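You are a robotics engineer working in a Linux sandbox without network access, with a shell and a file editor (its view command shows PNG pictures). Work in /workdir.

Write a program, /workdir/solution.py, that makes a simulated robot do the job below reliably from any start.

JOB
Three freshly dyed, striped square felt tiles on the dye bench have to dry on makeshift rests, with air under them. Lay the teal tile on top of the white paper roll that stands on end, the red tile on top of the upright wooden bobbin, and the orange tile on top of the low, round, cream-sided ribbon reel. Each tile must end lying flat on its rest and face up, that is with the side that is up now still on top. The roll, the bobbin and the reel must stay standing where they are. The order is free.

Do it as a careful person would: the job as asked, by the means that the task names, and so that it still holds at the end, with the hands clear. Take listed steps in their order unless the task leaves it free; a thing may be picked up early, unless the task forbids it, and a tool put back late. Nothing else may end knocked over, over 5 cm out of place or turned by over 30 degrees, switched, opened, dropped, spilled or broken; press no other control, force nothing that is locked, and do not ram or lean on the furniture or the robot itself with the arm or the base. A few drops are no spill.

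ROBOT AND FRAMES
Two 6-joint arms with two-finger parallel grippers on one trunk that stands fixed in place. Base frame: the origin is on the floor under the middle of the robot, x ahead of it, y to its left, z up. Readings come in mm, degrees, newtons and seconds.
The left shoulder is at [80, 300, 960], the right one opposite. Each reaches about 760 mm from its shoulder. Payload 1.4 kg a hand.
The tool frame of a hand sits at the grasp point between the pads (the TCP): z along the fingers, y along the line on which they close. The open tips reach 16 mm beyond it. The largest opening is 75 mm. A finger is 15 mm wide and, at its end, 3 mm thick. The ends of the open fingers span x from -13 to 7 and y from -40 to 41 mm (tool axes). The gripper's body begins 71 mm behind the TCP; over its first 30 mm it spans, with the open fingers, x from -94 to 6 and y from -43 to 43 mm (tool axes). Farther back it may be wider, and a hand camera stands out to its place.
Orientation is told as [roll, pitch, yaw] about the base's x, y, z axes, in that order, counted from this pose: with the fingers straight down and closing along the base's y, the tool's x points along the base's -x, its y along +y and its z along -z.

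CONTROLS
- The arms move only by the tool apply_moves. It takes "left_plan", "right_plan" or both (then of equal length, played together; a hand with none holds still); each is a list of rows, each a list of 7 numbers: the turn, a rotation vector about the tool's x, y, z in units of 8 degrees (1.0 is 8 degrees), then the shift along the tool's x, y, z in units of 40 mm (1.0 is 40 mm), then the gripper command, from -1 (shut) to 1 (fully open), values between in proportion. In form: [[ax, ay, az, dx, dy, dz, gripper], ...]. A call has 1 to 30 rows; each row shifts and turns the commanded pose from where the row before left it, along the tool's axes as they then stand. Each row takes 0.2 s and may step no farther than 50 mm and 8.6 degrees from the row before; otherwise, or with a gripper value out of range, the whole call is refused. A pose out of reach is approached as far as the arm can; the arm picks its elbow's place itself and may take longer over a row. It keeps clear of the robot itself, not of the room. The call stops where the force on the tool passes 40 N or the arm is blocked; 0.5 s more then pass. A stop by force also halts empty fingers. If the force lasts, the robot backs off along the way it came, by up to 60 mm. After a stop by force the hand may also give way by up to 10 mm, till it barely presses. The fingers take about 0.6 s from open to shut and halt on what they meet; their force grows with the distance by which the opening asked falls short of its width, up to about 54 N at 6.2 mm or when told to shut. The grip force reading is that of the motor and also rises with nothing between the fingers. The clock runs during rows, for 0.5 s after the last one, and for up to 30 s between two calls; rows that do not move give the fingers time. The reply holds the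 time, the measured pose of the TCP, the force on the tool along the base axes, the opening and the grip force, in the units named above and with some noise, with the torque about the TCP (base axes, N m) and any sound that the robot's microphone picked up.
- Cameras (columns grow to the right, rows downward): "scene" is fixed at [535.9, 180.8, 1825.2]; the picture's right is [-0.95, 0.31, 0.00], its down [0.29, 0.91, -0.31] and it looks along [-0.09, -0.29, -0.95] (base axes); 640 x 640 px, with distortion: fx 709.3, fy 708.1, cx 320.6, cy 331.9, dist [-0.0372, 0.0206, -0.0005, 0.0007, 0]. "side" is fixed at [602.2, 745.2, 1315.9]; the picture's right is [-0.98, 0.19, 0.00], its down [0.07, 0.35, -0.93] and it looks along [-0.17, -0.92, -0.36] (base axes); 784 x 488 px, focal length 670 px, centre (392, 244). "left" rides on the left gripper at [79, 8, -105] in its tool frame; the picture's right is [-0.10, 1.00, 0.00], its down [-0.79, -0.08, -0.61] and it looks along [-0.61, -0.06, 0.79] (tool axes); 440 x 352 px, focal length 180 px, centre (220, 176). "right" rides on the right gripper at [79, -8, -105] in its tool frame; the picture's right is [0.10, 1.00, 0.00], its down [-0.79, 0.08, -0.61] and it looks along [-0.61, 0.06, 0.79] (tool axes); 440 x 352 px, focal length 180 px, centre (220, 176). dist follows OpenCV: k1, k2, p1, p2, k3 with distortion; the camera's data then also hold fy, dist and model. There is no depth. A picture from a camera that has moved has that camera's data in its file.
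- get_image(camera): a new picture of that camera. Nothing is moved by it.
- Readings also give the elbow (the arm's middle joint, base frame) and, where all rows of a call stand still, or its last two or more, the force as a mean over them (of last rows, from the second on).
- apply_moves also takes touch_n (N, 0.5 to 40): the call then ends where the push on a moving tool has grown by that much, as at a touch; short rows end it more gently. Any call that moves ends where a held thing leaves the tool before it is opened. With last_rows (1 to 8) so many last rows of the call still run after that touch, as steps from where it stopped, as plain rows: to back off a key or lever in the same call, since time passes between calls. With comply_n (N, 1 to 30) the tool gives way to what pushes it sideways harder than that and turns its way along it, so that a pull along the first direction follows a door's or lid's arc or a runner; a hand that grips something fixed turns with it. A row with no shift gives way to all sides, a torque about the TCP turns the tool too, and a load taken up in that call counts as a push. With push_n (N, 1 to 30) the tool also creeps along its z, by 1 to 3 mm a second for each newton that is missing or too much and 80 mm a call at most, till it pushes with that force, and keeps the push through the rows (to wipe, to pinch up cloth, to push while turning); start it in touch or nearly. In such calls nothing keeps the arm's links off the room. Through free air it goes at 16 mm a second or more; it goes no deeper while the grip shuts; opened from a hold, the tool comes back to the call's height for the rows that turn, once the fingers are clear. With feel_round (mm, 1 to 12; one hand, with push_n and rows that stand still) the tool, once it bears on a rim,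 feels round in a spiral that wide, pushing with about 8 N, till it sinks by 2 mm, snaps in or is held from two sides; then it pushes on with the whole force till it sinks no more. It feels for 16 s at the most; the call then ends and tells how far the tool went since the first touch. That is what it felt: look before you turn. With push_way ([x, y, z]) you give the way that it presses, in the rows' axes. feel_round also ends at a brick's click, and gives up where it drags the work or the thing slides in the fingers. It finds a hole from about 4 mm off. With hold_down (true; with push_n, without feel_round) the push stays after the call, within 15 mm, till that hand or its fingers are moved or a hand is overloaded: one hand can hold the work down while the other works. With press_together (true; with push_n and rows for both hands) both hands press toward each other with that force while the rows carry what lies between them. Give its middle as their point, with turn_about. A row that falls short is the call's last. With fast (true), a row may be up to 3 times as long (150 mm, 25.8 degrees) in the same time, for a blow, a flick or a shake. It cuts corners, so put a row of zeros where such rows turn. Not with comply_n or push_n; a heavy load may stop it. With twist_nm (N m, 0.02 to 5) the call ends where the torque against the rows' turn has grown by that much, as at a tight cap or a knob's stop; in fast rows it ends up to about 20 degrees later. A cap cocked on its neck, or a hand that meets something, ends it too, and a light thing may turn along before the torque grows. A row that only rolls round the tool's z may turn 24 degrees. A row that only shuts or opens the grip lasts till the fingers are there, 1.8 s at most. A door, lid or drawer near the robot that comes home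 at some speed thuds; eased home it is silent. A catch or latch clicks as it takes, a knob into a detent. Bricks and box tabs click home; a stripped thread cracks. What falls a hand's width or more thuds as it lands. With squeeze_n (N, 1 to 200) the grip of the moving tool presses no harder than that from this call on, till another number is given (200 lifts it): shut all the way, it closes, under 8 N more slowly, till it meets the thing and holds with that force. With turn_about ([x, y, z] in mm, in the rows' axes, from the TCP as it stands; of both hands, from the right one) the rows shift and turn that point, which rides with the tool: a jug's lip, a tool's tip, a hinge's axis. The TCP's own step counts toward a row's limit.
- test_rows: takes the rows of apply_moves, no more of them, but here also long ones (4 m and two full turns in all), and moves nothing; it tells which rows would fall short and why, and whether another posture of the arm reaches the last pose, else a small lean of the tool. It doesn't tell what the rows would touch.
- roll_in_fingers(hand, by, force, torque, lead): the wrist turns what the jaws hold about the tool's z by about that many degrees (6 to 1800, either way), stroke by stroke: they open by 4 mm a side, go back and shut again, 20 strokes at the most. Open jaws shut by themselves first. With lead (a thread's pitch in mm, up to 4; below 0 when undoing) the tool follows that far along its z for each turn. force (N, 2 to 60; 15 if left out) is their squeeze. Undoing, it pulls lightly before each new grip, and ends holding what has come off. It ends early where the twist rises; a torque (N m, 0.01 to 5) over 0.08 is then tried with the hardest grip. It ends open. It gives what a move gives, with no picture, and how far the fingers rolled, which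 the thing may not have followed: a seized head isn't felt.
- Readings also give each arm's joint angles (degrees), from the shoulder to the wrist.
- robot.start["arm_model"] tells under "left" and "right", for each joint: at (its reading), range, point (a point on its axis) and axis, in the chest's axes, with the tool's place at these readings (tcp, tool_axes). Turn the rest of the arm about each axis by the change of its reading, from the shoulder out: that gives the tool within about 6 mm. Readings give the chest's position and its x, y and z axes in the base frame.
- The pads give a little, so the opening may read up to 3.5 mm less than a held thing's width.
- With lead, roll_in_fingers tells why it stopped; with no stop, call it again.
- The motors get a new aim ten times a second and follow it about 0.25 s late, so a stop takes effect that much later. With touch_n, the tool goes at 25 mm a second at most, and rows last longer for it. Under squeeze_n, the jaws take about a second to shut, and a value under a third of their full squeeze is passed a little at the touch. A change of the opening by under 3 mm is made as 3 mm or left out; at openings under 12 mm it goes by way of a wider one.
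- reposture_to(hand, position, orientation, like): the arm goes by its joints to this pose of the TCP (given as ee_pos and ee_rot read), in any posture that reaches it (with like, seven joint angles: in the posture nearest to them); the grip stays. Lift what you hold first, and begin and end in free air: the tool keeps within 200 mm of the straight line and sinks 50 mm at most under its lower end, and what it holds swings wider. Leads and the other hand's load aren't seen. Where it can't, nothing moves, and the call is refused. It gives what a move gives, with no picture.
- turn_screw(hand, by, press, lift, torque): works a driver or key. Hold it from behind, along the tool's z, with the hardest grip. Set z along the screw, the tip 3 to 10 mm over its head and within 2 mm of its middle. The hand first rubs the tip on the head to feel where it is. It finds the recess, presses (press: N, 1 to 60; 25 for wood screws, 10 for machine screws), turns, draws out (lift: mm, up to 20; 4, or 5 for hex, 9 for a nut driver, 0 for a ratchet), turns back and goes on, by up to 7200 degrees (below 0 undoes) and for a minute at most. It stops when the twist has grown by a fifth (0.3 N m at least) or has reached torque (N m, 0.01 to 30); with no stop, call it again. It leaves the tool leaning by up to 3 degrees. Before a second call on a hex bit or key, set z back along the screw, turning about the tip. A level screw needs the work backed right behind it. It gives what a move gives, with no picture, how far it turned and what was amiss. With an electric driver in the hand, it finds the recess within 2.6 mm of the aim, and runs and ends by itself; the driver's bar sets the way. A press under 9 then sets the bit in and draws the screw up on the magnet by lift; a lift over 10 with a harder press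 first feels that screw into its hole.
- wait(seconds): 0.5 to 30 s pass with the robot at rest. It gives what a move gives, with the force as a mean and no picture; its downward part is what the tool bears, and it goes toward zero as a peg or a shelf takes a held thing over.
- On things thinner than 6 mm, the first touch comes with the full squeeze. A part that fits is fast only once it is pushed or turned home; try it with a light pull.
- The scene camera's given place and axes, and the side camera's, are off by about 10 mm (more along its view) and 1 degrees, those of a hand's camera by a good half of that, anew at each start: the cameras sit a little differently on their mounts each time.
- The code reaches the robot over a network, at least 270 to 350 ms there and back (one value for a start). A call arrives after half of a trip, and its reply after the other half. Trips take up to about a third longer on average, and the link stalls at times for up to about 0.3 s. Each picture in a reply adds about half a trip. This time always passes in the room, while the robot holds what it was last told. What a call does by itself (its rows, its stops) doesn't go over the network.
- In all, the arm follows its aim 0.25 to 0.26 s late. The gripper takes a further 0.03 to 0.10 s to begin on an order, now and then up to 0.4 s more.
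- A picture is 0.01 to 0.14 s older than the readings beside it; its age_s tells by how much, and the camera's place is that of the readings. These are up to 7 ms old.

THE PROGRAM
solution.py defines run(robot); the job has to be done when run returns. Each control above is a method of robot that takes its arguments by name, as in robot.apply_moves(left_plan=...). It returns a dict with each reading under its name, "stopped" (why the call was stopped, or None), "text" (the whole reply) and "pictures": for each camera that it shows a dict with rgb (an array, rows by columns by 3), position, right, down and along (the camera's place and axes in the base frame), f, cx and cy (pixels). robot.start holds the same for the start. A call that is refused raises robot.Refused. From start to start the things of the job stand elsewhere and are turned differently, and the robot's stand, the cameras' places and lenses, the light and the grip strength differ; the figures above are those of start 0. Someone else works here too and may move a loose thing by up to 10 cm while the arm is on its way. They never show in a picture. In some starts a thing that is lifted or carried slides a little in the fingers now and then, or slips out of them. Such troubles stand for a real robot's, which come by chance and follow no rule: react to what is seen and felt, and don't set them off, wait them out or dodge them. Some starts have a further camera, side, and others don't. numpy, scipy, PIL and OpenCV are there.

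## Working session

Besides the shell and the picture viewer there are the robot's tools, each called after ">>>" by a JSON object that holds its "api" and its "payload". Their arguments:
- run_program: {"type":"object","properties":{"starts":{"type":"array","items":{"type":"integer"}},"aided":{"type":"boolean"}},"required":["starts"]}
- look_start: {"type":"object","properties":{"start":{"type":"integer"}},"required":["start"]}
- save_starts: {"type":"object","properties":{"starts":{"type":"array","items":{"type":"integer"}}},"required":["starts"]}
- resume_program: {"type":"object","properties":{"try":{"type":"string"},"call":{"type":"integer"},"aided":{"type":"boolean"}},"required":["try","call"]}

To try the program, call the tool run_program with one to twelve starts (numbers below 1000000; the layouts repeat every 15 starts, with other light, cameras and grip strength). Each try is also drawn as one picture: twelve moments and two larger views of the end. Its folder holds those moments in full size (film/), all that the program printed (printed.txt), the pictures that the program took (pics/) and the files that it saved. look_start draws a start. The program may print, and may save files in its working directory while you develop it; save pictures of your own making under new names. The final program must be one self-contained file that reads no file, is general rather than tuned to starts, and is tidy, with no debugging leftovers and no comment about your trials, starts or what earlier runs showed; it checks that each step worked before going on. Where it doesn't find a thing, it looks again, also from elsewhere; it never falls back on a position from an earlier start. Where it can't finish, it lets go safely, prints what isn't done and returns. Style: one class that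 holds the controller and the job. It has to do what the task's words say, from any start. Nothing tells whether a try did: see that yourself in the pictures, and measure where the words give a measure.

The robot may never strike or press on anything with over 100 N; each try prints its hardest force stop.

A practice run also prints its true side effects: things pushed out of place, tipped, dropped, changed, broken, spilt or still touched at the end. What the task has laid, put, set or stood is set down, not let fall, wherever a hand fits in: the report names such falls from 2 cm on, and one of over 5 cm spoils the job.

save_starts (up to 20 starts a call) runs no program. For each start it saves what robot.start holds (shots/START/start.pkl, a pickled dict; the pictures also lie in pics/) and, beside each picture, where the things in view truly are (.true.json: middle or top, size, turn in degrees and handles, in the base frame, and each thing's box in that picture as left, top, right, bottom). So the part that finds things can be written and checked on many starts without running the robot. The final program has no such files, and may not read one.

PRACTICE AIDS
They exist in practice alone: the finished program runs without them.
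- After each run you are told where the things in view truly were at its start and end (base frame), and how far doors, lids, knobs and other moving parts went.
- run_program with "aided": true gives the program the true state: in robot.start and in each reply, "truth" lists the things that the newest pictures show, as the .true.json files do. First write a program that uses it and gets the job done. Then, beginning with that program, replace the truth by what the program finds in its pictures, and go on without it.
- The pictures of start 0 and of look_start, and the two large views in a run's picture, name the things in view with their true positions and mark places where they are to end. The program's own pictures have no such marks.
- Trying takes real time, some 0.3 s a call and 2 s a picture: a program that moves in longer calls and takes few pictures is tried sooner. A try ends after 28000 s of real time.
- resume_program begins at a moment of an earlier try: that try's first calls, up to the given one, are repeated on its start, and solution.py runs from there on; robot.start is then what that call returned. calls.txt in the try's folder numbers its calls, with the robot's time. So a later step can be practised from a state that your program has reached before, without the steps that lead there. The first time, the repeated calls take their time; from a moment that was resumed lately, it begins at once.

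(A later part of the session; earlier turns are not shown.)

```bash
cd /workdir && cat src/p2_see.py
```

```text
class TileJob:
    """The robot's controller, its picture of the bench, and the job."""

    def __init__(self, robot):
        self.robot = robot
        self.rng = np.random.default_rng(0)
        self.joints, self.width = {}, {}
        self.read(robot.start)
        self.order = dict(self.joints)  # the commanded pose, as joint angles
        self.opening = {hand: WIDE for hand in SIDE}
        self.lag = {hand: np.array([-FRICTION, FRICTION]) for hand in SIDE}
        self.mount = {hand: inv(links(hand, self.joints[hand])[-1]) @ given_pose(robot.start["pictures"][hand])
                      for hand in SIDE}
        # The filter's state: six values for each camera error, arm error and thing.
        spreads = {"scene": [8, 8, 12, 0.7, 0.7, 0.7], "edge": [0] * 6, **{name: [0] * 6 for name in THINGS}}
        for hand in SIDE:
            spreads.update({(hand, "offset"): [0.8] * 6, (hand, "play"): [0.45] * 6,
                            (hand, "tool"): [6, 6, 4, 2.5, 2.5, 2.5], (hand, "mount"): [3, 3, 4, 0.5, 0.5, 0.5]})
        self.slot = {key: slice(6 * i, 6 * i + 6) for i, key in enumerate(spreads)}
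        self.state = np.zeros(6 * len(spreads))
        self.cov = np.diag(np.concatenate(list(spreads.values())) ** 2.0)
        self.looked_from = dict(self.joints)
        self.known = set()
        self.sighted = {}  # the share of each thing's outline that the last look confirmed
        self.clutter = None  # distances to everything else on the bench
        self.held = None  # the plan of the tile that is in the fingers
        self.blocked = defaultdict(list)  # headings at which the hand met an obstacle
        self.way_out = []  # hands and tool poses by which to get clear after a setback

    # ------------------------------------------------------------------------------ estimates

    def value(self, key, state=None):
        return (self.state if state is None else state)[..., self.slot[key]].copy()

    def assume(self, name, values, spread):
        """Starts a thing's estimate afresh."""
        slot = self.slot[name]
        self.state[slot] = values
        self.cov[slot, :] = self.cov[:, slot] = 0
        self.doubt(name, spread)
        self.known.add(name)

    def doubt(self, key, spread):
        self.cov[self.slot[key], self.slot[key]] += np.diag(np.square(spread))

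    def spread(self, key):
        return np.sqrt(abs(np.diag(self.cov)[self.slot[key]]))

    def edge(self):
        return self.value("edge")[X]

    def is_held(self, name):
        return self.held is not None and self.held["tile"] == name

    def standing(self):
        return [name for name in THINGS if name in self.known and not self.is_held(name)]

    def joint_error(self, hand, state=None):
        return self.value((hand, "offset"), state) + self.value((hand, "play"), state)

    def tool(self, hand, joints=None, state=None):
        """Where the tool truly is at these joint readings."""
        joints = self.joints[hand] if joints is None else joints
        return links(hand, joints + self.joint_error(hand, state))[-1] @ placed(self.value((hand, "tool"), state))

    def joints_for(self, hand, tool):
        return solve_arm(hand, tool @ inv(placed(self.value((hand, "tool"))))) - self.joint_error(hand)

    def pose(self, name, state=None):
        pose = placed(self.value(name, state))
        if self.is_held(name):
            return self.tool(self.held["hand"], state=state) @ grip_axes(self.held["up"]) @ pose
        return pose

    def camera(self, shot, state=None):
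        name = shot["camera"]
        if name == "scene":
            return shot["pose"] @ placed(self.value("scene", state))
        return self.tool(name, shot["joints"], state) @ self.mount[name] @ placed(self.value((name, "mount"), state))

    # --------------------------------------------------------------------------------- seeing

    def shoot(self, camera):
        picture = self.robot.get_image(camera=camera)["pictures"][camera]
        shot = {**picture, **colour_masks(picture), "camera": camera, "pose": given_pose(picture)}
        if camera in SIDE:
            shot["joints"] = self.joints[camera] = solve_arm(camera, shot["pose"] @ inv(self.mount[camera]))
            self.forget_play(camera)
        return shot

    def forget_play(self, hand):
        """Play and sag in the joints change as the arm moves away from where it last looked."""
        slot = self.slot[hand, "play"]
        kept = 0.97 * np.exp(-norm(self.joints[hand] - self.looked_from[hand]) / 60)
        self.state[slot] *= kept
        self.cov[slot, :] *= kept
        self.cov[:, slot] *= kept
        self.doubt((hand, "play"), [0.45 * np.sqrt(1 - kept ** 2)] * 6)
        self.looked_from[hand] = self.joints[hand]

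    def look(self, *cameras):
        """Updates all estimates from new pictures of these cameras."""
        shots = [self.shoot(camera) for camera in cameras]
        for name in self.standing():
            self.doubt(name, [1.5, 1.5, 0, 0, 0, 1.5] if name in REST_OF else [0.7, 0.7, 0, 0, 0, 0])
        if cameras[0] == "scene":  # it stands still, so what has shifted in its picture has moved
            self.seek_things([name for name in THINGS if not self.shows(shots[0], name)], shots[:1])
        before = self.state.copy(), self.cov.copy()
        self.fit(shots)
        if cameras[-1] in SIDE:
            found = self.seek_things([name for name in THINGS if not self.shows(shots[0], name)], shots)
            if found:
                self.state, self.cov = before
                for name, estimate in found.items():
                    self.assume(name, *estimate)
                self.fit(shots)
        return shots

    def shows(self, shot, name):
        """Whether most of a thing's outline is in the picture where it is expected."""
        outline = self.outline(shot, name) if name in self.known else None
        return outline is not None and trace(shot, name, *outline[1:], 3)[1].mean() > 0.7

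    def seek_things(self, names, shots):
        """Searches the bench, and restarts the estimates of those things that are new or elsewhere."""
        found = {}
        for name in names:
            estimate = self.seek_tile(name, shots) if name in REST_OF else self.seek_rest(name, shots)
            if estimate:
                found[name] = estimate
                self.assume(name, *estimate)
        return found

    def plane(self, shot, frame):
        """The pixels of the search grid, laid out in this frame."""
        return project(shot, apply(inv(self.camera(shot)) @ frame, SEARCH).astype(np.float32))

    def seek_tile(self, name, shots):
        """Gives a new estimate if the tile fits clearly better elsewhere; forgets it if it is gone."""
        if name not in self.known:
            self.state[self.slot[name]] = SEARCH_X, 0, LYING, 0, 0, 0
        frame = self.pose(name) @ shift(0, 0, THICK / 2)
        view = sum(np.clip((inv(frame) @ self.camera(shot))[Z, 3] / 150 - 0.15, 0, 1)  # flat views count less
                   * sample(shot[name] - shot["wood"], self.plane(shot, frame)) for shot in shots).astype(np.float32)
        yaws = np.arange(-42, 43, 6)
        score = np.array([cv2.filter2D(view, -1, square(yaw), borderType=cv2.BORDER_CONSTANT) for yaw in yaws])
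        here = score[len(yaws) // 2][norm(SEARCH, axis=-1) < 4].max() if name in self.known else 0
        if score.max() > max(0.3, here + 0.08):
            turn, *cell = np.unravel_index(score.argmax(), score.shape)
            moved = placed(self.value(name)) @ shift(*SEARCH[tuple(cell)]) @ spin(Z, yaws[turn])
            fallen = not self.is_held(name) and moved[Z, 3] > LYING + 1
            return values_of(moved), ANYHOW if fallen else np.maximum(self.spread(name), [20, 20, 0, 0, 0, 10])
        if here < -0.3 and not self.is_held(name):
            self.known.discard(name)
        return None

    def seek_rest(self, name, shots):
        """Gives a new estimate if the rest's top shows clearly elsewhere and its old place is seen empty."""
        frame = shift(SEARCH_X, 0, BENCH + HEIGHT[name])
        cells, score, empty, least = apply(frame, SEARCH), 0, False, 0.65
        away = norm(cells - self.value(name)[:3], axis=-1)
        for shot in shots:
            sight = self.camera(shot)[:3, 3] - cells
            steep = sight[..., Z] > 0.35 * norm(sight, axis=-1)
            fit, bare = disc_score(shot, name, self.plane(shot, frame))
            beyond = cells - sight * HEIGHT[name] / np.maximum(sight[..., Z:], 1)
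            own_foot = (away > 12) & (norm(beyond[..., :2] - self.value(name)[:2], axis=-1) < 12)
            score = np.maximum(score, fit * (steep & ~own_foot))
            empty = empty | steep & (bare > 0.9) & (ndimage.maximum_filter(fit, 9) < 0.35)
        score *= ~empty
        if name in self.known:
            here = score[away < (20 if shots[-1]["camera"] in SIDE else 7)].max(initial=0)
            score *= away < (130 if empty[away < 3].all() else 2 * RADIUS[name])
            least = max(0.75, here + 0.3)
        if score.max() < least:
            return None
        return [*cells[np.unravel_index(score.argmax(), score.shape)], 0, 0, 0], [20, 20, 0, 0, 0, 0]

    def outline(self, shot, name):
        """Points of a thing that should be on its outline, their pixels and their outward normals."""
        view = inv(self.camera(shot)) @ self.pose(name)
        if name == "edge":
            if self.camera(shot)[X, 3] < self.edge():  # from here the bench's front blurs it
                return None
            points = np.outer(np.arange(-350, 350, 10), [0, 1, 0])
            pixels = project(shot, apply(view, points))
            tangents = project(shot, apply(view, points + [0, 1, 0])) - pixels
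            outward = project(shot, apply(view, points - [1, 0, 0])) - pixels
        else:
            shape = corners(name)
            eye = inv(view)[:3, 3]
            if apply(view, shape)[:, Z].min() < 15 or (FLANGE.get(name, THICK) < 3 and eye[Z] < 0.17 * norm(eye)):
                return None
            image = project(shot, apply(view, shape))
            hull = cv2.convexHull(image.astype(np.float32), returnPoints=False)[:, 0]
            sides = np.c_[hull, np.roll(hull, -1)]
            lengths = np.r_[0, np.cumsum(norm(image[sides[:, 1]] - image[sides[:, 0]], axis=1))]
            at = np.interp(np.arange(0.5, lengths[-1], 2.0), lengths, np.arange(len(lengths)))
            first, second = sides[at.astype(int)].T
            points = shape[first] + (at % 1)[:, None] * (shape[second] - shape[first])
            pixels = project(shot, apply(view, points))
            tangents, outward = image[second] - image[first], pixels - image.mean(0)
        normals = tangents[:, ::-1] * [1, -1] / (norm(tangents, axis=1, keepdims=True) + 1e-9)
        normals *= np.sign((normals * outward).sum(1, keepdims=True))
        inside = ((pixels > 4) & (pixels < np.array(shot["rgb"].shape[1::-1]) - 5)).all(1)
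        return (points[inside], pixels[inside], normals[inside]) if inside.sum() > 5 else None

    def heights(self, shot):
        """For each pixel, how high the highest of the things that show there is."""
        image, view = np.zeros_like(shot["seen"]), inv(self.camera(shot))
        for height, name in sorted((self.pose(name)[Z, 3], name) for name in self.known.intersection(THINGS)):
            body = apply(view @ self.pose(name), corners(name, HEIGHT))
            if body[:, Z].min() > 15:
                cv2.fillConvexPoly(image, cv2.convexHull(project(shot, body).round().astype(np.int32)), height)
        return image

    def misalignment(self, shot):
        """The shift that best lays the expected tiles on those that a hand's picture shows."""
        score = -25 * norm(np.mgrid[-40:41, -40:41], axis=0)
        for name in set(self.standing()).intersection(REST_OF):
            outline = self.outline(shot, name)
            if outline:
                expected = np.zeros_like(shot[name])
                cv2.fillConvexPoly(expected, cv2.convexHull(outline[1].round().astype(np.int32)), 1)
                score += cv2.matchTemplate(np.pad(shot[name] - shot["wood"], 40), expected, cv2.TM_CCORR)
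        return np.array(np.unravel_index(score.argmax(), score.shape))[::-1] - 40

    def matches(self, shot, reach, slip):
        """For each thing in the picture: points of its outline, the pixels where they show, their normals."""
        heights = self.heights(shot)
        for name in sorted(self.known):
            outline = self.outline(shot, name)
            if outline is None:
                continue
            points, expected, normals = outline
            pixels, found = trace(shot, "wood" if name == "edge" else name, expected + slip, normals, reach)
            beside = (pixels + 4 * normals)[None]
            found &= sample(heights, beside - slip)[0] < self.pose(name)[Z, 3] + 1  # hidden by another thing
            if name != "edge" and not (self.is_held(name) and shot["camera"] in SIDE):
                found &= sample(shot["pale"], beside)[0] < 0.5  # hidden by an arm
            if found.sum() > max(5, 0.15 * len(found)):
                self.sighted[name] = max(self.sighted[name], found.mean())
                yield shot, name, points[found], pixels[found], normals[found]

    def fit(self, shots):
        """An iterated Kalman update on outlines, which are sought ever nearer to the estimate."""
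        def misses(states):
            views = {id(shot): inv(self.camera(shot, states)) for shot in shots}
            return [((project(shot, apply(views[id(shot)] @ self.pose(name, states), points)) - pixels)
                     * normals).sum(-1) for shot, name, points, pixels, normals in matches]

        prior = self.state.copy(), self.cov.copy()
        slips = [self.misalignment(shot) if shot["camera"] in SIDE else np.zeros(2) for shot in shots]
        for reach in (10, 8, 5, 3, 2):
            self.sighted = dict.fromkeys(THINGS + ["edge"], 0.0)
            matches = [match for shot, slip in zip(shots, slips) for match in self.matches(shot, reach, slip)]
            for tolerance in (3 * reach, reach / 2, reach / 4) if np.any(slips) else (reach / 3, reach / 4):
                self.correct(prior, misses, tolerance)
            slips = np.zeros_like(slips)

    def correct(self, prior, misses, tolerance):
        """One Gauss-Newton step of the Kalman update. `misses` gives groups of errors in pixels."""
        state, cov = prior
        size, nudge = len(state), 1e-3
        information, pull = np.zeros((size, size)), np.zeros(size)
        for group in misses(self.state + np.r_[np.zeros((1, size)), nudge * np.eye(size)]):
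            miss, slope = group[0], (group[1:] - group[0]) / nudge
            weight = min(1, 40 / len(miss)) / (1 + (miss / tolerance) ** 2)
            # Blur may swell or shrink a whole outline by half a pixel; that tells nothing.
            weighted = (slope - (slope @ weight / (weight.sum() + 4))[:, None]) * weight
            information += weighted @ slope.T
            pull += weighted @ ((self.state - state) @ slope - miss)
        cov = np.linalg.solve(np.eye(size) + cov @ information, cov)
        self.state, self.cov = state + cov @ pull, (cov + cov.T) / 2

    def find_slant(self, tile, shots):
        """Finds how high and how slanted a tile lies, from pictures taken in several places."""
        def cost(values):
            poses = placed(np.column_stack(list(values.values())))
            total = 0
            for shot in shots:
                view = inv(self.camera(shot)) @ poses
                inner, outer = project(shot, apply(view, 0.9 * face)), project(shot, apply(view, 1.15 * rim))
                total += sample(shot["wood"] - shot[tile], inner).mean(1) + sample(shot[tile], outer).mean(1)
            return total

        face = tile_points() * [1, 1, 0]
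        rim = face[abs(face).max(1) == HALF]
        x, y, _, _, _, yaw = self.value(tile)
        ranges = {"x": (x - 50, x + 50), "y": (y - 50, y + 50), "z": (LYING, LYING + 80),
                  "roll": (-50, 50), "pitch": (-50, 50), "yaw": (yaw - 45, yaw + 45)}
        self.assume(tile, list(minimise(cost, ranges, self.rng, rounds=50)[1].values()), [5] * 6)
        self.fit(shots)

    def find_edge(self, shots):
        """Takes the bench's front edge to be where the wood begins."""
        wood = sum(sample(shot["wood"], self.plane(shot, shift(SEARCH_X, 0, BENCH))) for shot in shots).sum(1)
        rise = np.convolve(wood, [1, 1, 1, -1, -1, -1], "valid")
        self.assume("edge", [SEARCH_X + SEARCH[rise[:100].argmax() + 3, 0, X], 0, BENCH, 0, 0, 0], [10, 0, 0, 0, 0, 0])

    def find_fingers(self, hand, shots):
        """Corrects the hand camera's place on its mount by where it shows the open fingers."""
        def outlines(state):
            view = inv(self.mount[hand] @ placed(self.value((hand, "mount"), state)))
            return [project(shots[0], apply(view, FINGER * [1, side, 1])) for side in (-1, 1)]

        prior = self.state, self.cov
        for _ in range(2):
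            seen = [outline.mean(0) + finger_shift(shots, outline) for outline in outlines(self.state)]
            self.correct(prior, lambda states: [a.mean(1) - b for a, b in zip(outlines(states), seen)], 100)

    def map_clutter(self, shots):
        """Whatever no picture shows to be bare bench, or in front of it, counts as solid."""
        cells = MAP_ORIGIN + MAP_STEP * np.moveaxis(np.indices(MAP_SHAPE), 0, -1)

        def seen_clear(points):
            clear = np.zeros(points.shape[:2], bool)
            for shot in shots:
                bare = ndimage.binary_closing(shot["wood"] + sum(shot[name] for name in REST_OF))
                bare = ndimage.binary_erosion(bare, iterations=2 if shot["camera"] in SIDE else 1)
                x, _, z = shot["view"][:3, 3]
                behind = x + (points[..., X] - x) * (z - BENCH) / np.maximum(z - points[..., Z], 1) - self.edge()
                pixels = project(shot, apply(inv(shot["view"]), points))
                clear |= (behind > 0) & (behind < 600) & (sample(bare.astype(np.float32), pixels) > 0.5)
            return clear

        ground = cells[:, :, 0]
        feet = ~(seen_clear(ground) & seen_clear(cells[:, :, 2])) & (ground[..., X] > self.edge() + 35)
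        for name in self.known.intersection(RADIUS):
            feet &= norm(ground[..., :2] - self.value(name)[:2], axis=-1) > RADIUS[name] + 10
        feet = ndimage.binary_opening(ndimage.binary_fill_holes(feet), np.ones((4, 4)))
        slim = feet & ~ndimage.maximum_filter(ndimage.minimum_filter(feet, 27), 33)
        unseen = np.zeros(MAP_SHAPE, bool)
        for part in np.array_split(np.argwhere(ndimage.maximum_filter(feet, 9)).T, 4, axis=1):
            unseen[tuple(part)] = ~seen_clear(cells[tuple(part)])
        solid = feet[..., None] & np.logical_and.accumulate(unseen | (np.arange(MAP_SHAPE[Z]) < 2), 2)
        solid |= unseen & ndimage.maximum_filter(solid & slim[..., None], (9, 9, 1))  # cups widen upward
        self.clutter = (ndimage.distance_transform_edt(~solid, MAP_STEP)
                        - ndimage.distance_transform_edt(solid, MAP_STEP)).astype(np.float32)
```

```bash
cd /workdir && cat src/p3_move.py
```

```text
    # ------------------------------------------------------------------------------ clearance

    def bench_gap(self, points):
        return corner_gap(float(self.edge()) - points[..., X], points[..., Z] - (BENCH - 3))

    def gaps(self, points, radii=0.0, without=()):
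        """The clearance between a cloud of balls and each obstacle."""
        points = points.astype(np.float32)
        x, y, z = np.ascontiguousarray(np.moveaxis(points, -1, 0))
        cells = np.moveaxis((points - MAP_ORIGIN) / MAP_STEP, -1, 0)
        gaps = {"bench": self.bench_gap(points),
                "clutter": ndimage.map_coordinates(self.clutter, cells, order=1, mode="nearest"),
                "trunk": np.minimum(corner_gap(x - 180, z - 900),
                                    corner_gap(np.sqrt((x - 60) ** 2 + (abs(y) - 300) ** 2) - 55, z - 1010))}
        for name in set(self.standing()).difference(without):
            if name in REST_OF:
                gaps[name] = tile_gap(self.pose(name), points)
            else:
                at = self.value(name).astype(np.float32)
                gaps[name] = corner_gap(np.sqrt((x - at[X]) ** 2 + (y - at[Y]) ** 2) - RADIUS[name], z - at[Z])
        return {name: (gap - radii).min(-1) for name, gap in gaps.items() if name not in without}

    def arm_gaps(self, hand, joints, opening, without=()):
        elbow, forearm, wrist, tool = links(hand, joints + self.joint_error(hand))
        gripper = apply(tool @ placed(self.value((hand, "tool"))), hand_points(opening))
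        motors = [apply(wrist, np.array([[0, 0, 0], [-55, 0, 0]])), apply(forearm, np.array([[0, 0, 0]])),
                  apply(elbow, np.array([[0, 0, 0], [-55, 0, 70], [-60, 0, 130], [-60, 0, 190]]))]
        points = np.concatenate([gripper, *motors], -2)
        radii = np.where(np.arange(points.shape[-2]) < gripper.shape[-2], 0, 40).astype(np.float32)
        return self.gaps(points, radii, without)

    def pose_cost(self, hand, tool, opening, without=(), margin=0.0):
        joints = self.joints_for(hand, tool)
        gaps = self.arm_gaps(hand, joints, opening, without)
        return strain(joints) + sum(crowding(gap - margin) for gap in gaps.values())

    def tile_cost(self, poses, without):
        points = np.concatenate([apply(pose, tile_points()) for pose in poses], -2)
        return sum(crowding(gap) for gap in self.gaps(points, without=without).values())

    # --------------------------------------------------------------------------------- moving

    def read(self, reply):
        for hand in SIDE:
            self.joints[hand] = solve_arm(hand, placed([*reply[f"{hand}_ee_pos"], *reply[f"{hand}_ee_rot"]]) @ DOWN)
            self.width[hand] = reply[f"{hand}_grip_width"]

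    def anchor(self, hand):
        """Makes the commanded pose known exactly, by ordering the arm to where it is."""
        values = values_of(links(hand, self.joints[hand])[-1] @ DOWN).tolist()
        self.order[hand] = self.joints[hand]
        try:
            self.read(self.robot.reposture_to(hand=hand, position=values[:3], orientation=values[3:]))
        except self.robot.Refused:
            pass  # the readings are near enough to the command to go on with

    def send(self, hand, orders, opening=None):
        """Plays commanded joint angles, one row each, while the fingers go evenly to an opening."""
        orders = np.vstack([self.order[hand], orders])
        poses = links(hand, orders)[-1]
        steps = inv(poses[:-1]) @ poses[1:]
        parts = np.maximum(norm(steps[:, :3, 3], axis=1) / 44, norm(turn_of(steps), axis=1) / 7.5).astype(int) + 1
        orders = np.vstack([orders[0]] + [np.linspace(a, b, n + 1)[1:] for a, b, n in zip(orders, orders[1:], parts)])
        poses = links(hand, orders)[-1]
        steps = inv(poses[:-1]) @ poses[1:]
        openings = np.linspace(self.opening[hand], self.opening[hand] if opening is None else opening, len(orders))
        rows = np.c_[turn_of(steps) / 8, steps[:, :3, 3] / 40, 2 * openings[1:] / WIDE - 1]
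        for first in range(0, len(rows), 30):
            last = min(first + 30, len(rows))
            reply = self.robot.apply_moves(**{f"{hand}_plan": rows[first:last].tolist()})
            self.read(reply)
            self.order[hand], self.opening[hand] = orders[last], openings[last]
            if reply["stopped"] or "out of reach" in reply["text"]:
                self.order[hand] = self.joints[hand]
                raise Setback(f"the {hand} arm stopped: {reply['stopped'] or 'out of reach'}")

    def follow(self, hand, path, opening=None, push=None):
        """Moves along joint angles. The soft joints are led by what their friction and a `push` take."""
        way, lag = np.diff(path, axis=0), self.lag[hand]
        orders = path[1:] + lag.mean(0) + (lag[1] - lag[0]) / 2 * np.tanh(way / 0.02)
        if push is not None:
            tips = tip_of(links(hand, path[1:, None] + 0.1 * np.eye(7, 6))[-1])
            orders += np.degrees((tips[:, :6] - tips[:, 6:]) / 0.1) @ push / STIFFNESS
        self.send(hand, orders, opening)
        if push is None:
            for joint in np.flatnonzero((abs(way[-1]) > 0.05) & (abs(path[-1] - path[0]) > 0.5)):
                trail = np.clip(self.order[hand][joint] - self.joints[hand][joint], -1.5, 1.5)
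                side = int(way[-1, joint] > 0)
                lag[side, joint] += 0.4 * (trail - lag[side, joint])

    def line(self, hand, goal, step, opening=None, start=None, push=None):
        """Moves the tool straight to a pose, by `step` mm a row."""
        start = self.tool(hand) if start is None else start
        turn = turn_of(inv(start) @ goal)
        shares = np.linspace(0, 1, int(max(apart(start, goal) / step, norm(turn) / 4)) + 2)[:, None]
        poses = shift(*(start[:3, 3] + shares * (goal - start)[:3, 3]).T)
        poses[:, :3, :3] = start[:3, :3] @ Rotation.from_rotvec(np.radians(shares * turn)).as_matrix()
        self.follow(hand, reachable(self.joints_for(hand, poses)), opening, push)

    def settle(self, hand, goal, step=10.0):
        """Moves straight to a pose and corrects what is left; tells whether the tool got there."""
        for _ in range(3):
            before = apart(self.tool(hand), goal)
            self.line(hand, goal, step)
            miss = apart(self.tool(hand), goal)
            if miss < 2.5 or (miss > 9 and abs(miss - before) < 2):
                break
        return miss < 9

    def swing(self, hand, stops, opening=None):
        """Moves by the joints through these postures, easing in and out."""
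        path, along = sweep(hand, np.array([self.joints[hand], *stops]))
        rows = int(along[-1] / (16 if self.held else 28)) + 2
        at = along[-1] * (1 - cos(np.linspace(0, 165, rows + 1))) / (1 - cos(165))
        self.follow(hand, np.stack([np.interp(at, along, joint) for joint in path.T], 1), opening)

    def travel(self, hand, goal, opening=None):
        """Goes to a tool pose, with the other arm out of the way."""
        self.park("left" if hand == "right" else "right")
        self.swing(hand, self.route(hand, goal, max(self.opening[hand], opening or 0)), opening)

    def route(self, hand, goal, opening):
        """The stops of a short way to a tool pose that keeps well clear, and a held tile over the bench."""
        def stops(way):
            first = self.joints_for(hand, shift(way["x1"], way["y1"], way["z1"]) @ self.tool(hand))
            last = self.joints_for(hand, shift(way["x2"], way["y2"], way["z2"]) @ goal)
            tucked = (first + last) / 2 + np.multiply.outer(way["tuck"], [0, -1, 0.5, 0, 0, 0])
            between = np.clip([first, tucked, last], LIMITS[:, 0] + 2, LIMITS[:, 1] - 2)
            return np.array(np.broadcast_arrays(self.joints[hand], *between, reachable(self.joints_for(hand, goal))))

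        def gaps_on(path):
            gaps = list(self.arm_gaps(hand, path, opening).values())
            if self.held and self.held["hand"] == hand:
                tiles = self.tool(hand, path) @ inv(self.tool(hand)) @ self.pose(self.held["tile"])
                gaps += [*self.gaps(apply(tiles, tile_points())).values(), tiles[..., X, 3] - self.edge()]
            return np.array(gaps)

        def cost(way):
            path, along = sweep(hand, stops(way))
            crowded = crowding(gaps_on(path) - 12).sum(0)
            return ((1 + crowded[:-1] + crowded[1:]) * np.diff(along, axis=0)).sum(0)

        detour = {"x": (-170, 50), "y": (-90, 90), "z": (0, 130)}
        ranges = {"tuck": (0, 35), **{axis + end: span for axis, span in detour.items() for end in "12"}}
        best = stops(minimise(cost, ranges, self.rng, rounds=14, size=24)[1])
        gaps = gaps_on(sweep(hand, best)[0])
        if (gaps.min(1) < gaps[:, [0, -1]].min(1, initial=0) - 6).any():
            raise Setback(f"there is no clear way for the {hand} arm")
        return best[1:]

    def park(self, hand):
        if abs(self.joints[hand] - PARKED).max() > 5:
            self.swing(hand, self.route(hand, self.tool(hand, PARKED), self.opening[hand]))

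    def grip(self, hand, opening):
        self.opening[hand] = opening
        self.send(hand, [self.order[hand]] * 2)
```

```bash
cd /workdir && cat src/p4_job.py
```

```text
    # ------------------------------------------------------------------------------- planning
    # A plan holds the hand and which finger is up; where the tile's middle lies from the grasp
    # point (ahead, beside) and its turn there; and the place, heading and tilt of both handovers.

    def pinch_poses(self, plan):
        _, _, z, roll, pitch, yaw = plan["lying"]
        tile = placed(np.stack(np.broadcast_arrays(plan["x"], plan["y"], z, roll, pitch, yaw + 0 * plan["turn"]), -1))
        far_corner = HALF * (abs(cos(plan["turn"])) + abs(sin(plan["turn"])))
        perched = z > LYING + 1 and np.hypot(roll, pitch) < 1
        return tipping(tile, plan, plan["pinch_tilt"], min(RADIUS.values()) if perched else far_corner,
                       plan["run_up"], -plan["pinch_heading"] / 2)

    def lay_poses(self, plan):
        rest, heading = REST_OF[plan["tile"]], plan["lay_heading"]
        tile = self.pose(rest) @ shift(plan["off_x"], plan["off_y"], THICK / 2) @ spin(Z, heading + plan["turn"])
        far_rim = RADIUS[rest] - plan["off_x"] * cos(heading) - plan["off_y"] * sin(heading)
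        return tipping(tile, plan, plan["lay_tilt"], far_rim, BACK_OFF, plan["veer"])

    def handover_cost(self, plan, poses, opening):
        """The cost of having the fingers around the resting tile, and of their way in or out."""
        hand, without = plan["hand"], [plan["tile"]]
        cost = self.pose_cost(hand, poses.around, opening, without) + self.pose_cost(hand, poses.clear, opening, without)
        cost += self.pose_cost(hand, poses.tipped, THICK, without) / 2
        for tool in (poses.around, shift(0, 0, opening / 2 + 3) @ poses.clear):
            cost += crowding(tile_gap(poses.tile, apply(tool, hand_points(opening))).min(-1))
        return cost + strain(self.joints_for(hand, shift(0, 0, HOVER) @ poses.tipped))

    def blocked_cost(self, plan, heading):
        return sum(20 * np.exp(-((plan[heading] - angle) / 25) ** 2) for angle in self.blocked[plan["tile"], heading])

    def pinch_cost(self, plan):
        poses = self.pinch_poses(plan)
        pad = apply(inv(poses.tile) @ poses.around, np.array([[-3.0, 0, 0]]))[..., 0, :2]
        cost = self.handover_cost(plan, poses, plan["gape"]) + self.blocked_cost(plan, "pinch_heading")
        cost += crowding(1.5 * (plan["x"] - self.edge() - 11)) + crowding(HALF + 3 - abs(pad)).sum(-1)
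        cost += crowding(self.bench_gap(apply(poses.around, hand_points(LOOSE))).min(-1))
        return cost + (plan["pinch_tilt"] / 25) ** 2 + np.maximum(plan["pinch_tilt"] - 30, 0) / 4

    def slide_cost(self, plan):
        x, y, _, _, _, yaw = self.value(plan["tile"])
        way = [shift(x + share * (plan["x"] - x), y + share * (plan["y"] - y), LYING) @ spin(Z, yaw)
               for share in (0.25, 0.5, 0.75, 1)]
        return self.tile_cost(way, (plan["tile"], "bench")) / 4 + abs(plan["y"] - y) / 60

    def lay_cost(self, plan):
        poses = self.lay_poses(plan)
        slanted = poses.tipped @ grip_axes(plan["up"]) @ shift(plan["ahead"], plan["beside"], 0) @ spin(Z, plan["turn"])
        cost = self.handover_cost(plan, poses, plan["release"]) + self.blocked_cost(plan, "lay_heading")
        cost += 2 * self.tile_cost([slanted, poses.tile], (plan["tile"], REST_OF[plan["tile"]]))
        return cost + (plan["off_x"] ** 2 + plan["off_y"] ** 2) / 16 + (plan["lay_tilt"] / 18) ** 2

    def make_plan(self, tile, slide, grips=GRIPS):
        """Chooses the grasp together with the way to lay the tile; with `slide`, also where to draw it."""
        x, y, _, _, _, yaw = lying = self.value(tile)
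        ranges = {**PINCH_RANGES, **LAY_RANGES}
        if slide:
            lying = x, y, LYING, 0, 0, yaw
            ranges.update(x=(self.edge() + 17, self.edge() + 30), y=(y - 120, y + 120))

        def whole(values):
            return {"tile": tile, "hand": hand, "up": up, "lying": lying, "x": x, "y": y,
                    "turn": yaw - values["pinch_heading"], **values}

        def cost(values):
            plan = whole(values)
            return self.pinch_cost(plan) + self.lay_cost(plan) + (self.slide_cost(plan) if slide else 0)

        options = []
        for hand, up in grips:
            least, best = minimise(cost, ranges, self.rng, rounds=40)
            options.append({**whole(best), "cost": least})
        return min(options, key=lambda plan: plan["cost"])

    def surface(self, tile, spot):
        """The height of the tile's face at a spot, given from its middle."""
        pose = self.pose(tile)
        return pose[Z, 3] + (THICK / 2 - spot @ pose[:2, Z]) / pose[Z, Z]

    def plan_stroke(self, plan):
        """Chooses the hand, its posture and the spot on the tile for drawing the tile to its place."""
        tile = plan["tile"]
        middle = self.value(tile)[:2]
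        way = np.array([plan["x"], plan["y"]]) - middle
        options = []
        for hand in SIDE:
            def cost(values):
                spot = np.stack([values["dx"], values["dy"]], -1)
                on_tile = apply(spin(Z, -self.value(tile)[5]), np.c_[spot, 0 * spot[:, 0]])
                total = 3 * crowding(HALF - 5 - abs(on_tile).max(-1)) + ((spot @ [way[Y], -way[X]]) / norm(way) / 8) ** 2
                total += 0.3 * crowding(plan["x"] + values["dx"] + 0.25 * way[X] - self.edge() - 12)
                total += (self.surface(tile, spot) - BENCH - THICK) / 2
                for share in (0, 0.5, 1):
                    tool = pointing(hand, *(middle + spot + share * way).T, BENCH + THICK, values["lean"], values["roll"])
                    total += self.pose_cost(hand, tool, SHUT, (tile, "bench"), margin=8)
                    total += strain(self.joints_for(hand, shift(0, 0, HOVER) @ tool))
                total += (values["lean"] / 25) ** 2 + np.maximum(values["lean"] - 25, 0) + (values["roll"] / 120) ** 2
                return total + 0.7 * (hand != plan["hand"])

            ranges = {"dx": (-60, 60), "dy": (-60, 60), "lean": (0, 36), "roll": (-110, 110)}
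            options.append((*minimise(cost, ranges, self.rng, rounds=12, size=60), hand))
        return min(options, key=lambda option: option[0])

    # -------------------------------------------------------------------------------- the job

    def lookouts(self, hand):
        """Tool poses high over the front of the bench: two that look across it, one along its edge."""
        side = SIDE[hand]
        return [shift(350, 190 * side, 1040) @ spin(Z, -15 * side) @ spin(Y, -12) @ DOWN,
                shift(360, 240 * side, 1120) @ spin(Y, -35) @ DOWN,
                shift(420, 200 * side, 1010) @ spin(Y, -8) @ spin(Z, -100 * side) @ DOWN]

    def survey(self):
        """Finds the things, the bench's edge and the clutter, and calibrates cameras and arms."""
        for hand in SIDE:
            self.line(hand, shift(-15, 0, 110) @ self.tool(hand), 30)
            self.anchor(hand)
            self.swing(hand, [PARKED], WIDE)
        shots = self.look("scene")
        for hand in SIDE:
            own = []
            for tool in self.lookouts(hand):
                self.swing(hand, [solve_arm(hand, tool)])
                own.append(self.look(*["scene"] * (len(own) == 2), hand)[-1])
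                own[-1]["view"] = self.camera(own[-1])
            if "edge" not in self.known:
                self.find_edge(own[-1:])
                self.fit(own[-1:])
            self.find_fingers(hand, own)
            self.swing(hand, [PARKED])
            shots += own
        shots[0]["view"] = self.camera(shots[0])
        self.map_clutter(shots)

    def has_moved(self, tile, before):
        change = self.value(tile) - before
        return tile not in self.known or norm(change[:2]) > 7 or abs(sin(2 * change[5])) > sin(12)

    def stroke(self, plan):
        """Presses the shut fingertips on the tile and draws it toward its place at the edge."""
        tile, before = plan["tile"], self.value(plan["tile"])
        cost, spot, hand = self.plan_stroke(plan)
        if cost > HOPELESS:
            raise Setback("no fingertip can reach it")

        def fingertips(x, y, z):
            return pointing(hand, x, y, z, spot["lean"], spot["roll"])

        def over_tile(height):
            offset = np.array([spot["dx"], spot["dy"]])
            return fingertips(*self.value(tile)[:2] + offset, self.surface(tile, offset) + height)

        def tip():
            return tip_of(self.tool(hand))

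        self.travel(hand, over_tile(HOVER - 10), SHUT)
        self.look("scene", hand)
        if self.has_moved(tile, before):
            return
        self.line(hand, over_tile(10), 10)
        self.line(hand, over_tile(-10), 5, push=np.zeros(3))
        trail = np.zeros(3)
        for _ in range(5):
            way, start = np.array([*[plan["x"], plan["y"]] - self.value(tile)[:2], 0]), tip()
            way[X] = max(way[X], self.edge() + 10 - start[X])
            if -3 < way[X] < 4 and abs(way[Y]) < 8:
                break
            goal = start + trail + way * (1 if norm(way) < 20 else 1 - 4 / norm(way))
            self.line(hand, fingertips(*goal), 4, start=fingertips(*start + trail),
                      push=PULL * way / norm(way) - [0, 0, PRESS])
            trail = np.clip(goal - tip(), -12, 12) * [1, 1, 0]
            self.assume(tile, self.value(tile) + [*0.85 * (tip() - start)[:2], 0, 0, 0, 0],
                        [10, 10, 0, 0, 0, 5] if self.is_level(tile) else ANYHOW)
            self.look("scene", hand)
            if not self.is_level(tile) or abs(apply(inv(self.pose(tile)), tip()[None])).max() > HALF - 3:
                break
        self.line(hand, fingertips(*tip() + [0, 0, HOVER]), 8)
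        self.doubt(tile, [3, 3, 0, 0, 0, 2])
        self.look("scene", hand)

    def make_ready(self, tile):
        """Strokes the tile until the fingers can get around it; gives the plan for taking it."""
        wish = None
        for attempt in range(6):
            self.inspect(tile)
            x, y, z, _, _, yaw = self.value(tile)
            if z > LYING + 10:
                plan = self.make_plan(tile, slide=False)
                if plan["cost"] < (HOPELESS / 2 if self.is_on_bench(tile) else HOPELESS):
                    return plan
            if not self.is_on_bench(tile):
                raise Setback("it lies where it cannot be taken")
            if wish is None or abs(sin(2 * (yaw - wish["lying"][5]))) > sin(20) or abs(y - wish["y"]) > 125:
                wish = self.make_plan(tile, slide=True)
            if x < self.edge() + 35:
                plan = self.make_plan(tile, slide=False, grips=[(wish["hand"], wish["up"])] * 2)
                if plan["cost"] < min(wish["cost"] + 1 + 2 * attempt, HOPELESS):
                    return plan
            self.stroke(wish)
        raise Setback("it could not be drawn to the edge")

    def pinch(self, plan):
        """Slips the fingers around the overhang, tips the tile up and grips it."""
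        hand, tile, before = plan["hand"], plan["tile"], self.value(plan["tile"])

        def fresh_poses():
            self.look("scene", hand)
            if self.has_moved(tile, before):
                raise Setback("it has moved")
            plan["x"], plan["y"], _, _, _, yaw = plan["lying"] = self.value(tile)
            plan["turn"] = yaw - plan["pinch_heading"]
            return self.pinch_poses(plan)

        self.travel(hand, shift(0, 0, HOVER) @ self.pinch_poses(plan).clear, plan["gape"])
        self.settle(hand, fresh_poses().clear)
        poses = fresh_poses()
        if apart(self.tool(hand), poses.clear) > 4:
            self.settle(hand, poses.clear)
        self.way_out = [(hand, poses.around), (hand, poses.clear)]
        if not self.settle(hand, poses.around, 7):
            del self.way_out[0]
            self.blocked[tile, "pinch_heading"].append(plan["pinch_heading"])
            raise Setback("the fingers do not get around it")
        self.line(hand, shift(0, 0, 5) @ poses.tipped, 5, opening=LOOSE)
        self.grip(hand, SHUT)
        self.held, self.way_out = plan, []
        self.assume(tile, [plan["ahead"], plan["beside"], 0, 0, 0, plan["turn"]], [4, 4, 0.5, 1, 1, 3])
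        self.line(hand, shift(0, 0, 25) @ poses.tipped, 10)

    def check_hold(self, reluctance):
        """Looks how the tile sits in the fingers, and plans the laying anew if that gains enough."""
        plan = self.held
        hand, tile = plan["hand"], plan["tile"]
        if not self.grips_something(hand):
            raise Setback("it is not in the fingers")
        self.doubt(tile, [4, 4, 0, 0, 0, 3])
        self.look("scene", hand)
        plan["ahead"], plan["beside"], _, _, _, plan["turn"] = self.value(tile)
        least, best = minimise(lambda values: self.lay_cost({**plan, **values}), LAY_RANGES, self.rng)
        if least < 0.9 * self.lay_cost(plan) - reluctance:
            plan.update(best)
        if self.lay_cost(plan) > HOPELESS:
            raise Setback("there is no room to lay it as it is held")
        return self.lay_poses(plan)

    def grips_something(self, hand):
        return self.opening[hand] == SHUT and self.width[hand] > 1.2

    def lay(self):
        """Carries the tile over its rest, sets it on the far rim and lowers its near side."""
        plan = self.held
        hand, tile = plan["hand"], plan["tile"]
        for attempt in range(8):
            poses = self.check_hold(reluctance=attempt ** 2)
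            miss = (self.tool(hand) - poses.tipped)[:3, 3]
            if norm(miss[:2]) > 15 or norm(turn_of(inv(poses.tipped) @ self.tool(hand))) > 8:
                self.way_out = []
                self.travel(hand, shift(0, 0, HOVER) @ poses.tipped)
            elif norm(miss[:2]) > 5 or miss[Z] > 21:
                self.way_out = [(hand, shift(0, 0, HOVER) @ poses.tipped)]
                if norm(miss[:2]) > 4:
                    self.line(hand, shift(0, 0, miss[Z]) @ poses.tipped, 8)
                if not self.settle(hand, shift(0, 0, 12) @ poses.tipped, 7):
                    self.blocked[tile, "lay_heading"].append(plan["lay_heading"])
                    self.get_clear()
            else:
                break
        else:
            raise Setback("it could not be brought over its rest")
        self.let_go(poses)
        self.inspect(tile)
        if not self.is_laid(tile):
            raise Setback("it does not lie flat on its rest")

    def let_go(self, poses):
        """Sets the held tile down from just above its place, draws the fingers off and looks at it."""
        hand, tile, opening = self.held["hand"], self.held["tile"], self.held["release"]
        self.line(hand, poses.tipped, 3)
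        self.held, self.way_out = None, [(hand, poses.clear), (hand, shift(0, 0, HOVER) @ poses.clear)]
        self.assume(tile, values_of(poses.tile), [5, 5, 3, 3, 3, 5])
        self.grip(hand, LOOSE)
        self.line(hand, poses.around, 3, opening=opening)
        if apart(self.tool(hand), poses.around) > 2.5:
            self.line(hand, poses.around, 3)
        self.get_clear()
        self.look("scene", hand)
        self.level(tile)

    def get_clear(self):
        while self.way_out:
            self.line(*self.way_out.pop(0), 6)

    def level(self, tile):
        """If a tile is seen to lie flat on the bench or on a rest, its height is exactly known."""
        x, y, z, roll, pitch, yaw = self.value(tile)
        tops = [self.value(rest)[Z] for rest in self.known.intersection(RADIUS)
                if norm(self.value(rest)[:2] - [x, y]) < RADIUS[rest]]
        height = max(tops, default=BENCH) + THICK / 2
        if self.sighted[tile] > 0.5 and abs(z - height) < 9 and np.hypot(roll, pitch) < 7:
            self.assume(tile, [x, y, height, 0, 0, yaw], [3, 3, 0, 0, 0, 2])

    def is_level(self, tile):
        return tile in self.standing() and self.spread(tile)[Z] < 1e-3

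    def is_on_bench(self, tile):
        return apply(self.pose(tile), tile_points())[:, Z].min() < BENCH + 10

    def is_laid(self, tile):
        rest = REST_OF[tile]
        off = self.value(tile)[:3] - self.value(rest)[:3] - [0, 0, THICK / 2]
        return self.is_level(tile) and norm(off) < RADIUS[rest] - 4

    def put_back(self):
        """Returns the held tile to the place that it was taken from."""
        self.held["release"] = self.held["gape"]
        hand, poses = self.held["hand"], self.pinch_poses(self.held)
        self.travel(hand, shift(0, 0, 25) @ poses.tipped)
        self.let_go(poses)

    def inspect(self, tile):
        """Looks again, from more and more places, until the tile's lie and its rest are known."""
        needed = {tile, REST_OF[tile]}
        if needed <= self.known and self.is_level(tile):
            return
        for lookout in (1, 0, 2):
            shots = []
            for hand in SIDE:
                self.travel(hand, self.lookouts(hand)[lookout], WIDE)
                shots += self.look(hand)
                self.park(hand)
            shots += self.look("scene")
            if needed <= self.known:
                self.find_slant(tile, shots)
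                self.level(tile)
                if self.sighted[tile] > 0.5:
                    return
        raise Setback("it or its rest cannot be found")

    def recover(self):
        """Gets the hands clear and empty after a step that has failed."""
        if self.held and not self.grips_something(self.held["hand"]):
            tile, self.held = self.held["tile"], None
            self.assume(tile, [0] * 6, ANYHOW)
            self.known.discard(tile)
        self.get_clear()
        if self.held:
            self.put_back()
        for hand in SIDE:
            self.anchor(hand)
        self.look("scene")

    def run(self):
        self.survey()
        for tile in REST_OF:
            for _ in range(4):
                try:
                    if not self.held:
                        self.pinch(self.make_ready(tile))
                    self.lay()
                except Setback as setback:
                    print(f"The {tile} tile: {setback}.")
                    with suppress(Setback):
                        self.recover()
                if self.is_laid(tile):
                    break
        for hand in SIDE:
            with suppress(Setback):
                self.park(hand)
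        self.look("scene")
        for tile, rest in REST_OF.items():
            if not self.is_laid(tile):
                print(f"Not done: the {tile} tile does not lie on the {rest}.")


def run(robot):
    TileJob(robot).run()
```

```bash
cd /workdir && cat src/dev.py; cat ed.py; cat lg.py; ls; ls runs 2>/dev/null | tail -30
```

```text
# ---- development wrapper
import pickle, sys, time, traceback, zlib
np.set_printoptions(precision=1, suppress=True, linewidth=200)
DBG = None; SNAP = []; TIMES = {}
def dbg(*a): print(*a, file=DBG or sys.stdout, flush=True)
TRUE = {'spare till roll': 'roll', 'wooden bobbin': 'bobbin', 'ribbon reel': 'reel'}
class Rec:
    def __init__(s, r): s.r = r; s.start = r.start; s.Refused = r.Refused; s.log = [('start', {}, r.start)]; s.truth = None; s.last = r.start; s.n = 0
    def __getattr__(s, name):
        def f(**k):
            s.n += 1
            t0 = time.time()
            try: out = getattr(s.r, name)(**k); TIMES.setdefault(k.get('camera', name), []).append(time.time() - t0)
            except s.Refused as e: dbg('REFUSED', name, e); s.log.append((name, k, str(e))); raise
            o = dict(out)
            if 'pictures' in o: o['pictures'] = {c: {**p, 'rgb': None} for c, p in o['pictures'].items()}
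            s.log.append((name, k, o))
            if name == 'get_image':
                if k['camera'] == 'scene': s.truth = out.get('truth')
            else:
                s.last = out
                odd = [key for key in out if key not in s.start and key not in ('truth',) and 'mean' not in key and 'joints allow' not in key]
                if out['stopped'] or odd: dbg('  !!', s.n, out['stopped'], {key: out[key] for key in odd})
            return out
        return f
class Dev(TileJob):
    def look(s, *hands):
        SNAP.append((len(s.robot.log), hands, pickle.dumps({k: v for k, v in s.__dict__.items() if k not in ('robot', 'clutter')})))
        t = time.process_time(); shots = super().look(*hands); T = s.robot.truth; out = []
        T = (T['things'] if isinstance(T, dict) else T) or []
        for n in THINGS:
            if n not in s.known: out.append(n + ' ?'); continue
            v = values_of(s.pose(n)); c = [a for a in T if TRUE.get(a['name']) == n or (n in REST_OF and a['name'] == 'felted coaster')]
            if c:
                a = min(c, key=lambda a: norm(a['centre'] - v[:3])); e = v[:3] - a['centre']
                out.append(f"{n[:3]}{'*' * s.is_held(n)} {e[0]:.0f},{e[1]:.0f}" + (f",{e[2]:.0f}" if n in REST_OF and abs(e[2]) > .5 else '') + f" ({s.sighted[n]:.1f})")
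            else: out.append(f"{n[:3]}{'*' * s.is_held(n)} @{v[0]:.0f},{v[1]:.0f} ({s.sighted[n]:.1f})")
        dbg(f"  look{len(SNAP) - 1} {''.join(h[0] for h in hands)}", ' '.join(out), f"edge {s.edge():.1f} ({s.sighted['edge']:.1f}) {time.process_time() - t:.1f}s")
        return shots
    def follow(s, hand, path, opening=None, push=None):
        super().follow(hand, path, opening, push)
        dbg(f"    mv#{s.robot.n} {hand[0]} n{len(path)} to", s.tool(hand, path[-1])[:3, 3], 'err', (s.tool(hand) - s.tool(hand, path[-1]))[:3, 3], 'w', s.width[hand], 'F', s.robot.last[hand + '_ft_force'])
    def assume(s, name, values, spread):
        dbg('  assume', name, np.array(values, float)); super().assume(name, values, spread)
    def make_plan(s, *a, **k):
        t = time.process_time(); p = super().make_plan(*a, **k); dbg('PLAN', fmt(p), f'{time.process_time() - t:.1f}s'); return p
    def plan_stroke(s, *a, **k):
        p = super().plan_stroke(*a, **k); dbg('STROKE', *[fmt(x) if isinstance(x, dict) else x for x in p]); return p
    def verdict(s):
        dbg('VERDICT', [(t, s.is_laid(t)) for t in REST_OF])
    def recover(s):
        dbg('RECOVER', repr(sys.exc_info()[1])); super().recover()
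    def survey(s):
        super().survey()
        for key in s.slot:
            if key not in THINGS: dbg(key, s.value(key), s.spread(key))
def fmt(p): return ' '.join(f'{k}={v:.1f}' if isinstance(v, float) else f'{v}' for k, v in p.items() if k != 'lying')
def run(robot):
    global DBG
    DBG = open('dbg.txt', 'w'); r = Rec(robot); job = Dev(r); t = time.time()
    try: job.run(); job.verdict()
    except Exception: dbg(traceback.format_exc()); print('EXC')
    dbg('END time', r.last['time_s'], 'real', round(time.time() - t), 'cpu', round(time.process_time()), {k: (len(v), round(sum(v))) for k, v in TIMES.items()})
    pickle.dump((r.log, SNAP, None if job.clutter is None else job.clutter.astype(np.float16)), open('log.pkl', 'wb'))
import glob,re
def sub(old,new):
    hit=[f for f in sorted(glob.glob('/workdir/src/*.py')) if old in open(f).read()]
    assert len(hit)==1 and open(hit[0]).read().count(old)==1,(hit,old)
    s=open(hit[0]).read(); open(hit[0],'w').write(s.replace(old,new))
def fn(name,new):
    "replace a function or method in the p*.py files"
    n=0
    for f in sorted(glob.glob('/workdir/src/p*.py')):
        L=open(f).read().split('\n'); ind=len(new)-len(new.lstrip(' ')) if new else 4
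        for i,l in enumerate(L):
            if l.startswith(' '*ind+'def '+name+'('):
                j=i+1
                while j<len(L) and (not L[j].strip() or L[j].startswith(' '*(ind+1))): j+=1
                while not L[j-1].strip(): j-=1
                L[i:j+(not new)]=new.rstrip('\n').split('\n') if new else []; open(f,'w').write('\n'.join(L)); n+=1; break
    assert n==1,(name,n)
import sys,re
# compact log: lg.py run from to [keep-names]
L=open(f'/workdir/runs/{sys.argv[1]}/dbg.txt').read().split('\n'); a,b=int(sys.argv[2]),int(sys.argv[3]); keep=sys.argv[4].split(',') if len(sys.argv)>4 else None; k=-1
for l in L:
    m=re.match(r'  look(\d+)',l)
    if m: k=int(m[1])
    if not a<=k<=b or l.startswith("('") : continue
    if m and keep: l=m[0]+' '+' '.join(x for x in re.findall(r'\w{3}\*? \S+ \(\S+\)',l) if x[:3] in keep)
    l=re.sub(r' F \[.*','',l); l=re.sub(r'\s+',' ',l); l=re.sub(r'(\d\d)\.\d?',r'\1',l)
    if keep and 'nomv' in keep and ('mv#' in l or 'assume' in l): continue
    print(l)
a2.pkl
a2.py
a3.py
a4.py
core.py
cs.py
devsol.py
e.py
e1.py
e2.py
e3.py
e4.py
e5.py
ed.py
explib.py
kin.py
lab.py
lg.py
mk.sh
mont.py
pics
pl.py
rp.py
runs
scene_true.pkl
seq.py
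shots
solution.py
src
start0
t1.py
t2.py
t3.py
t4.py
t5.py
t6.py
t7.py
t8.py
t9.py
tt.py
v
vis0.py
007_start0
008_start0
009_start0
010_start0
011_start0
011_start6
011_start8
012_start0
013_start0
013_start13
013_start4
014_start0
014_start1
014_start2
014_start3
014_start4
014_start5
014_start6
014_start7
014_start8
014_start9
015_start10
015_start11
015_start12
015_start13
015_start14
015_start18
015_start21
015_start8
tmp
```

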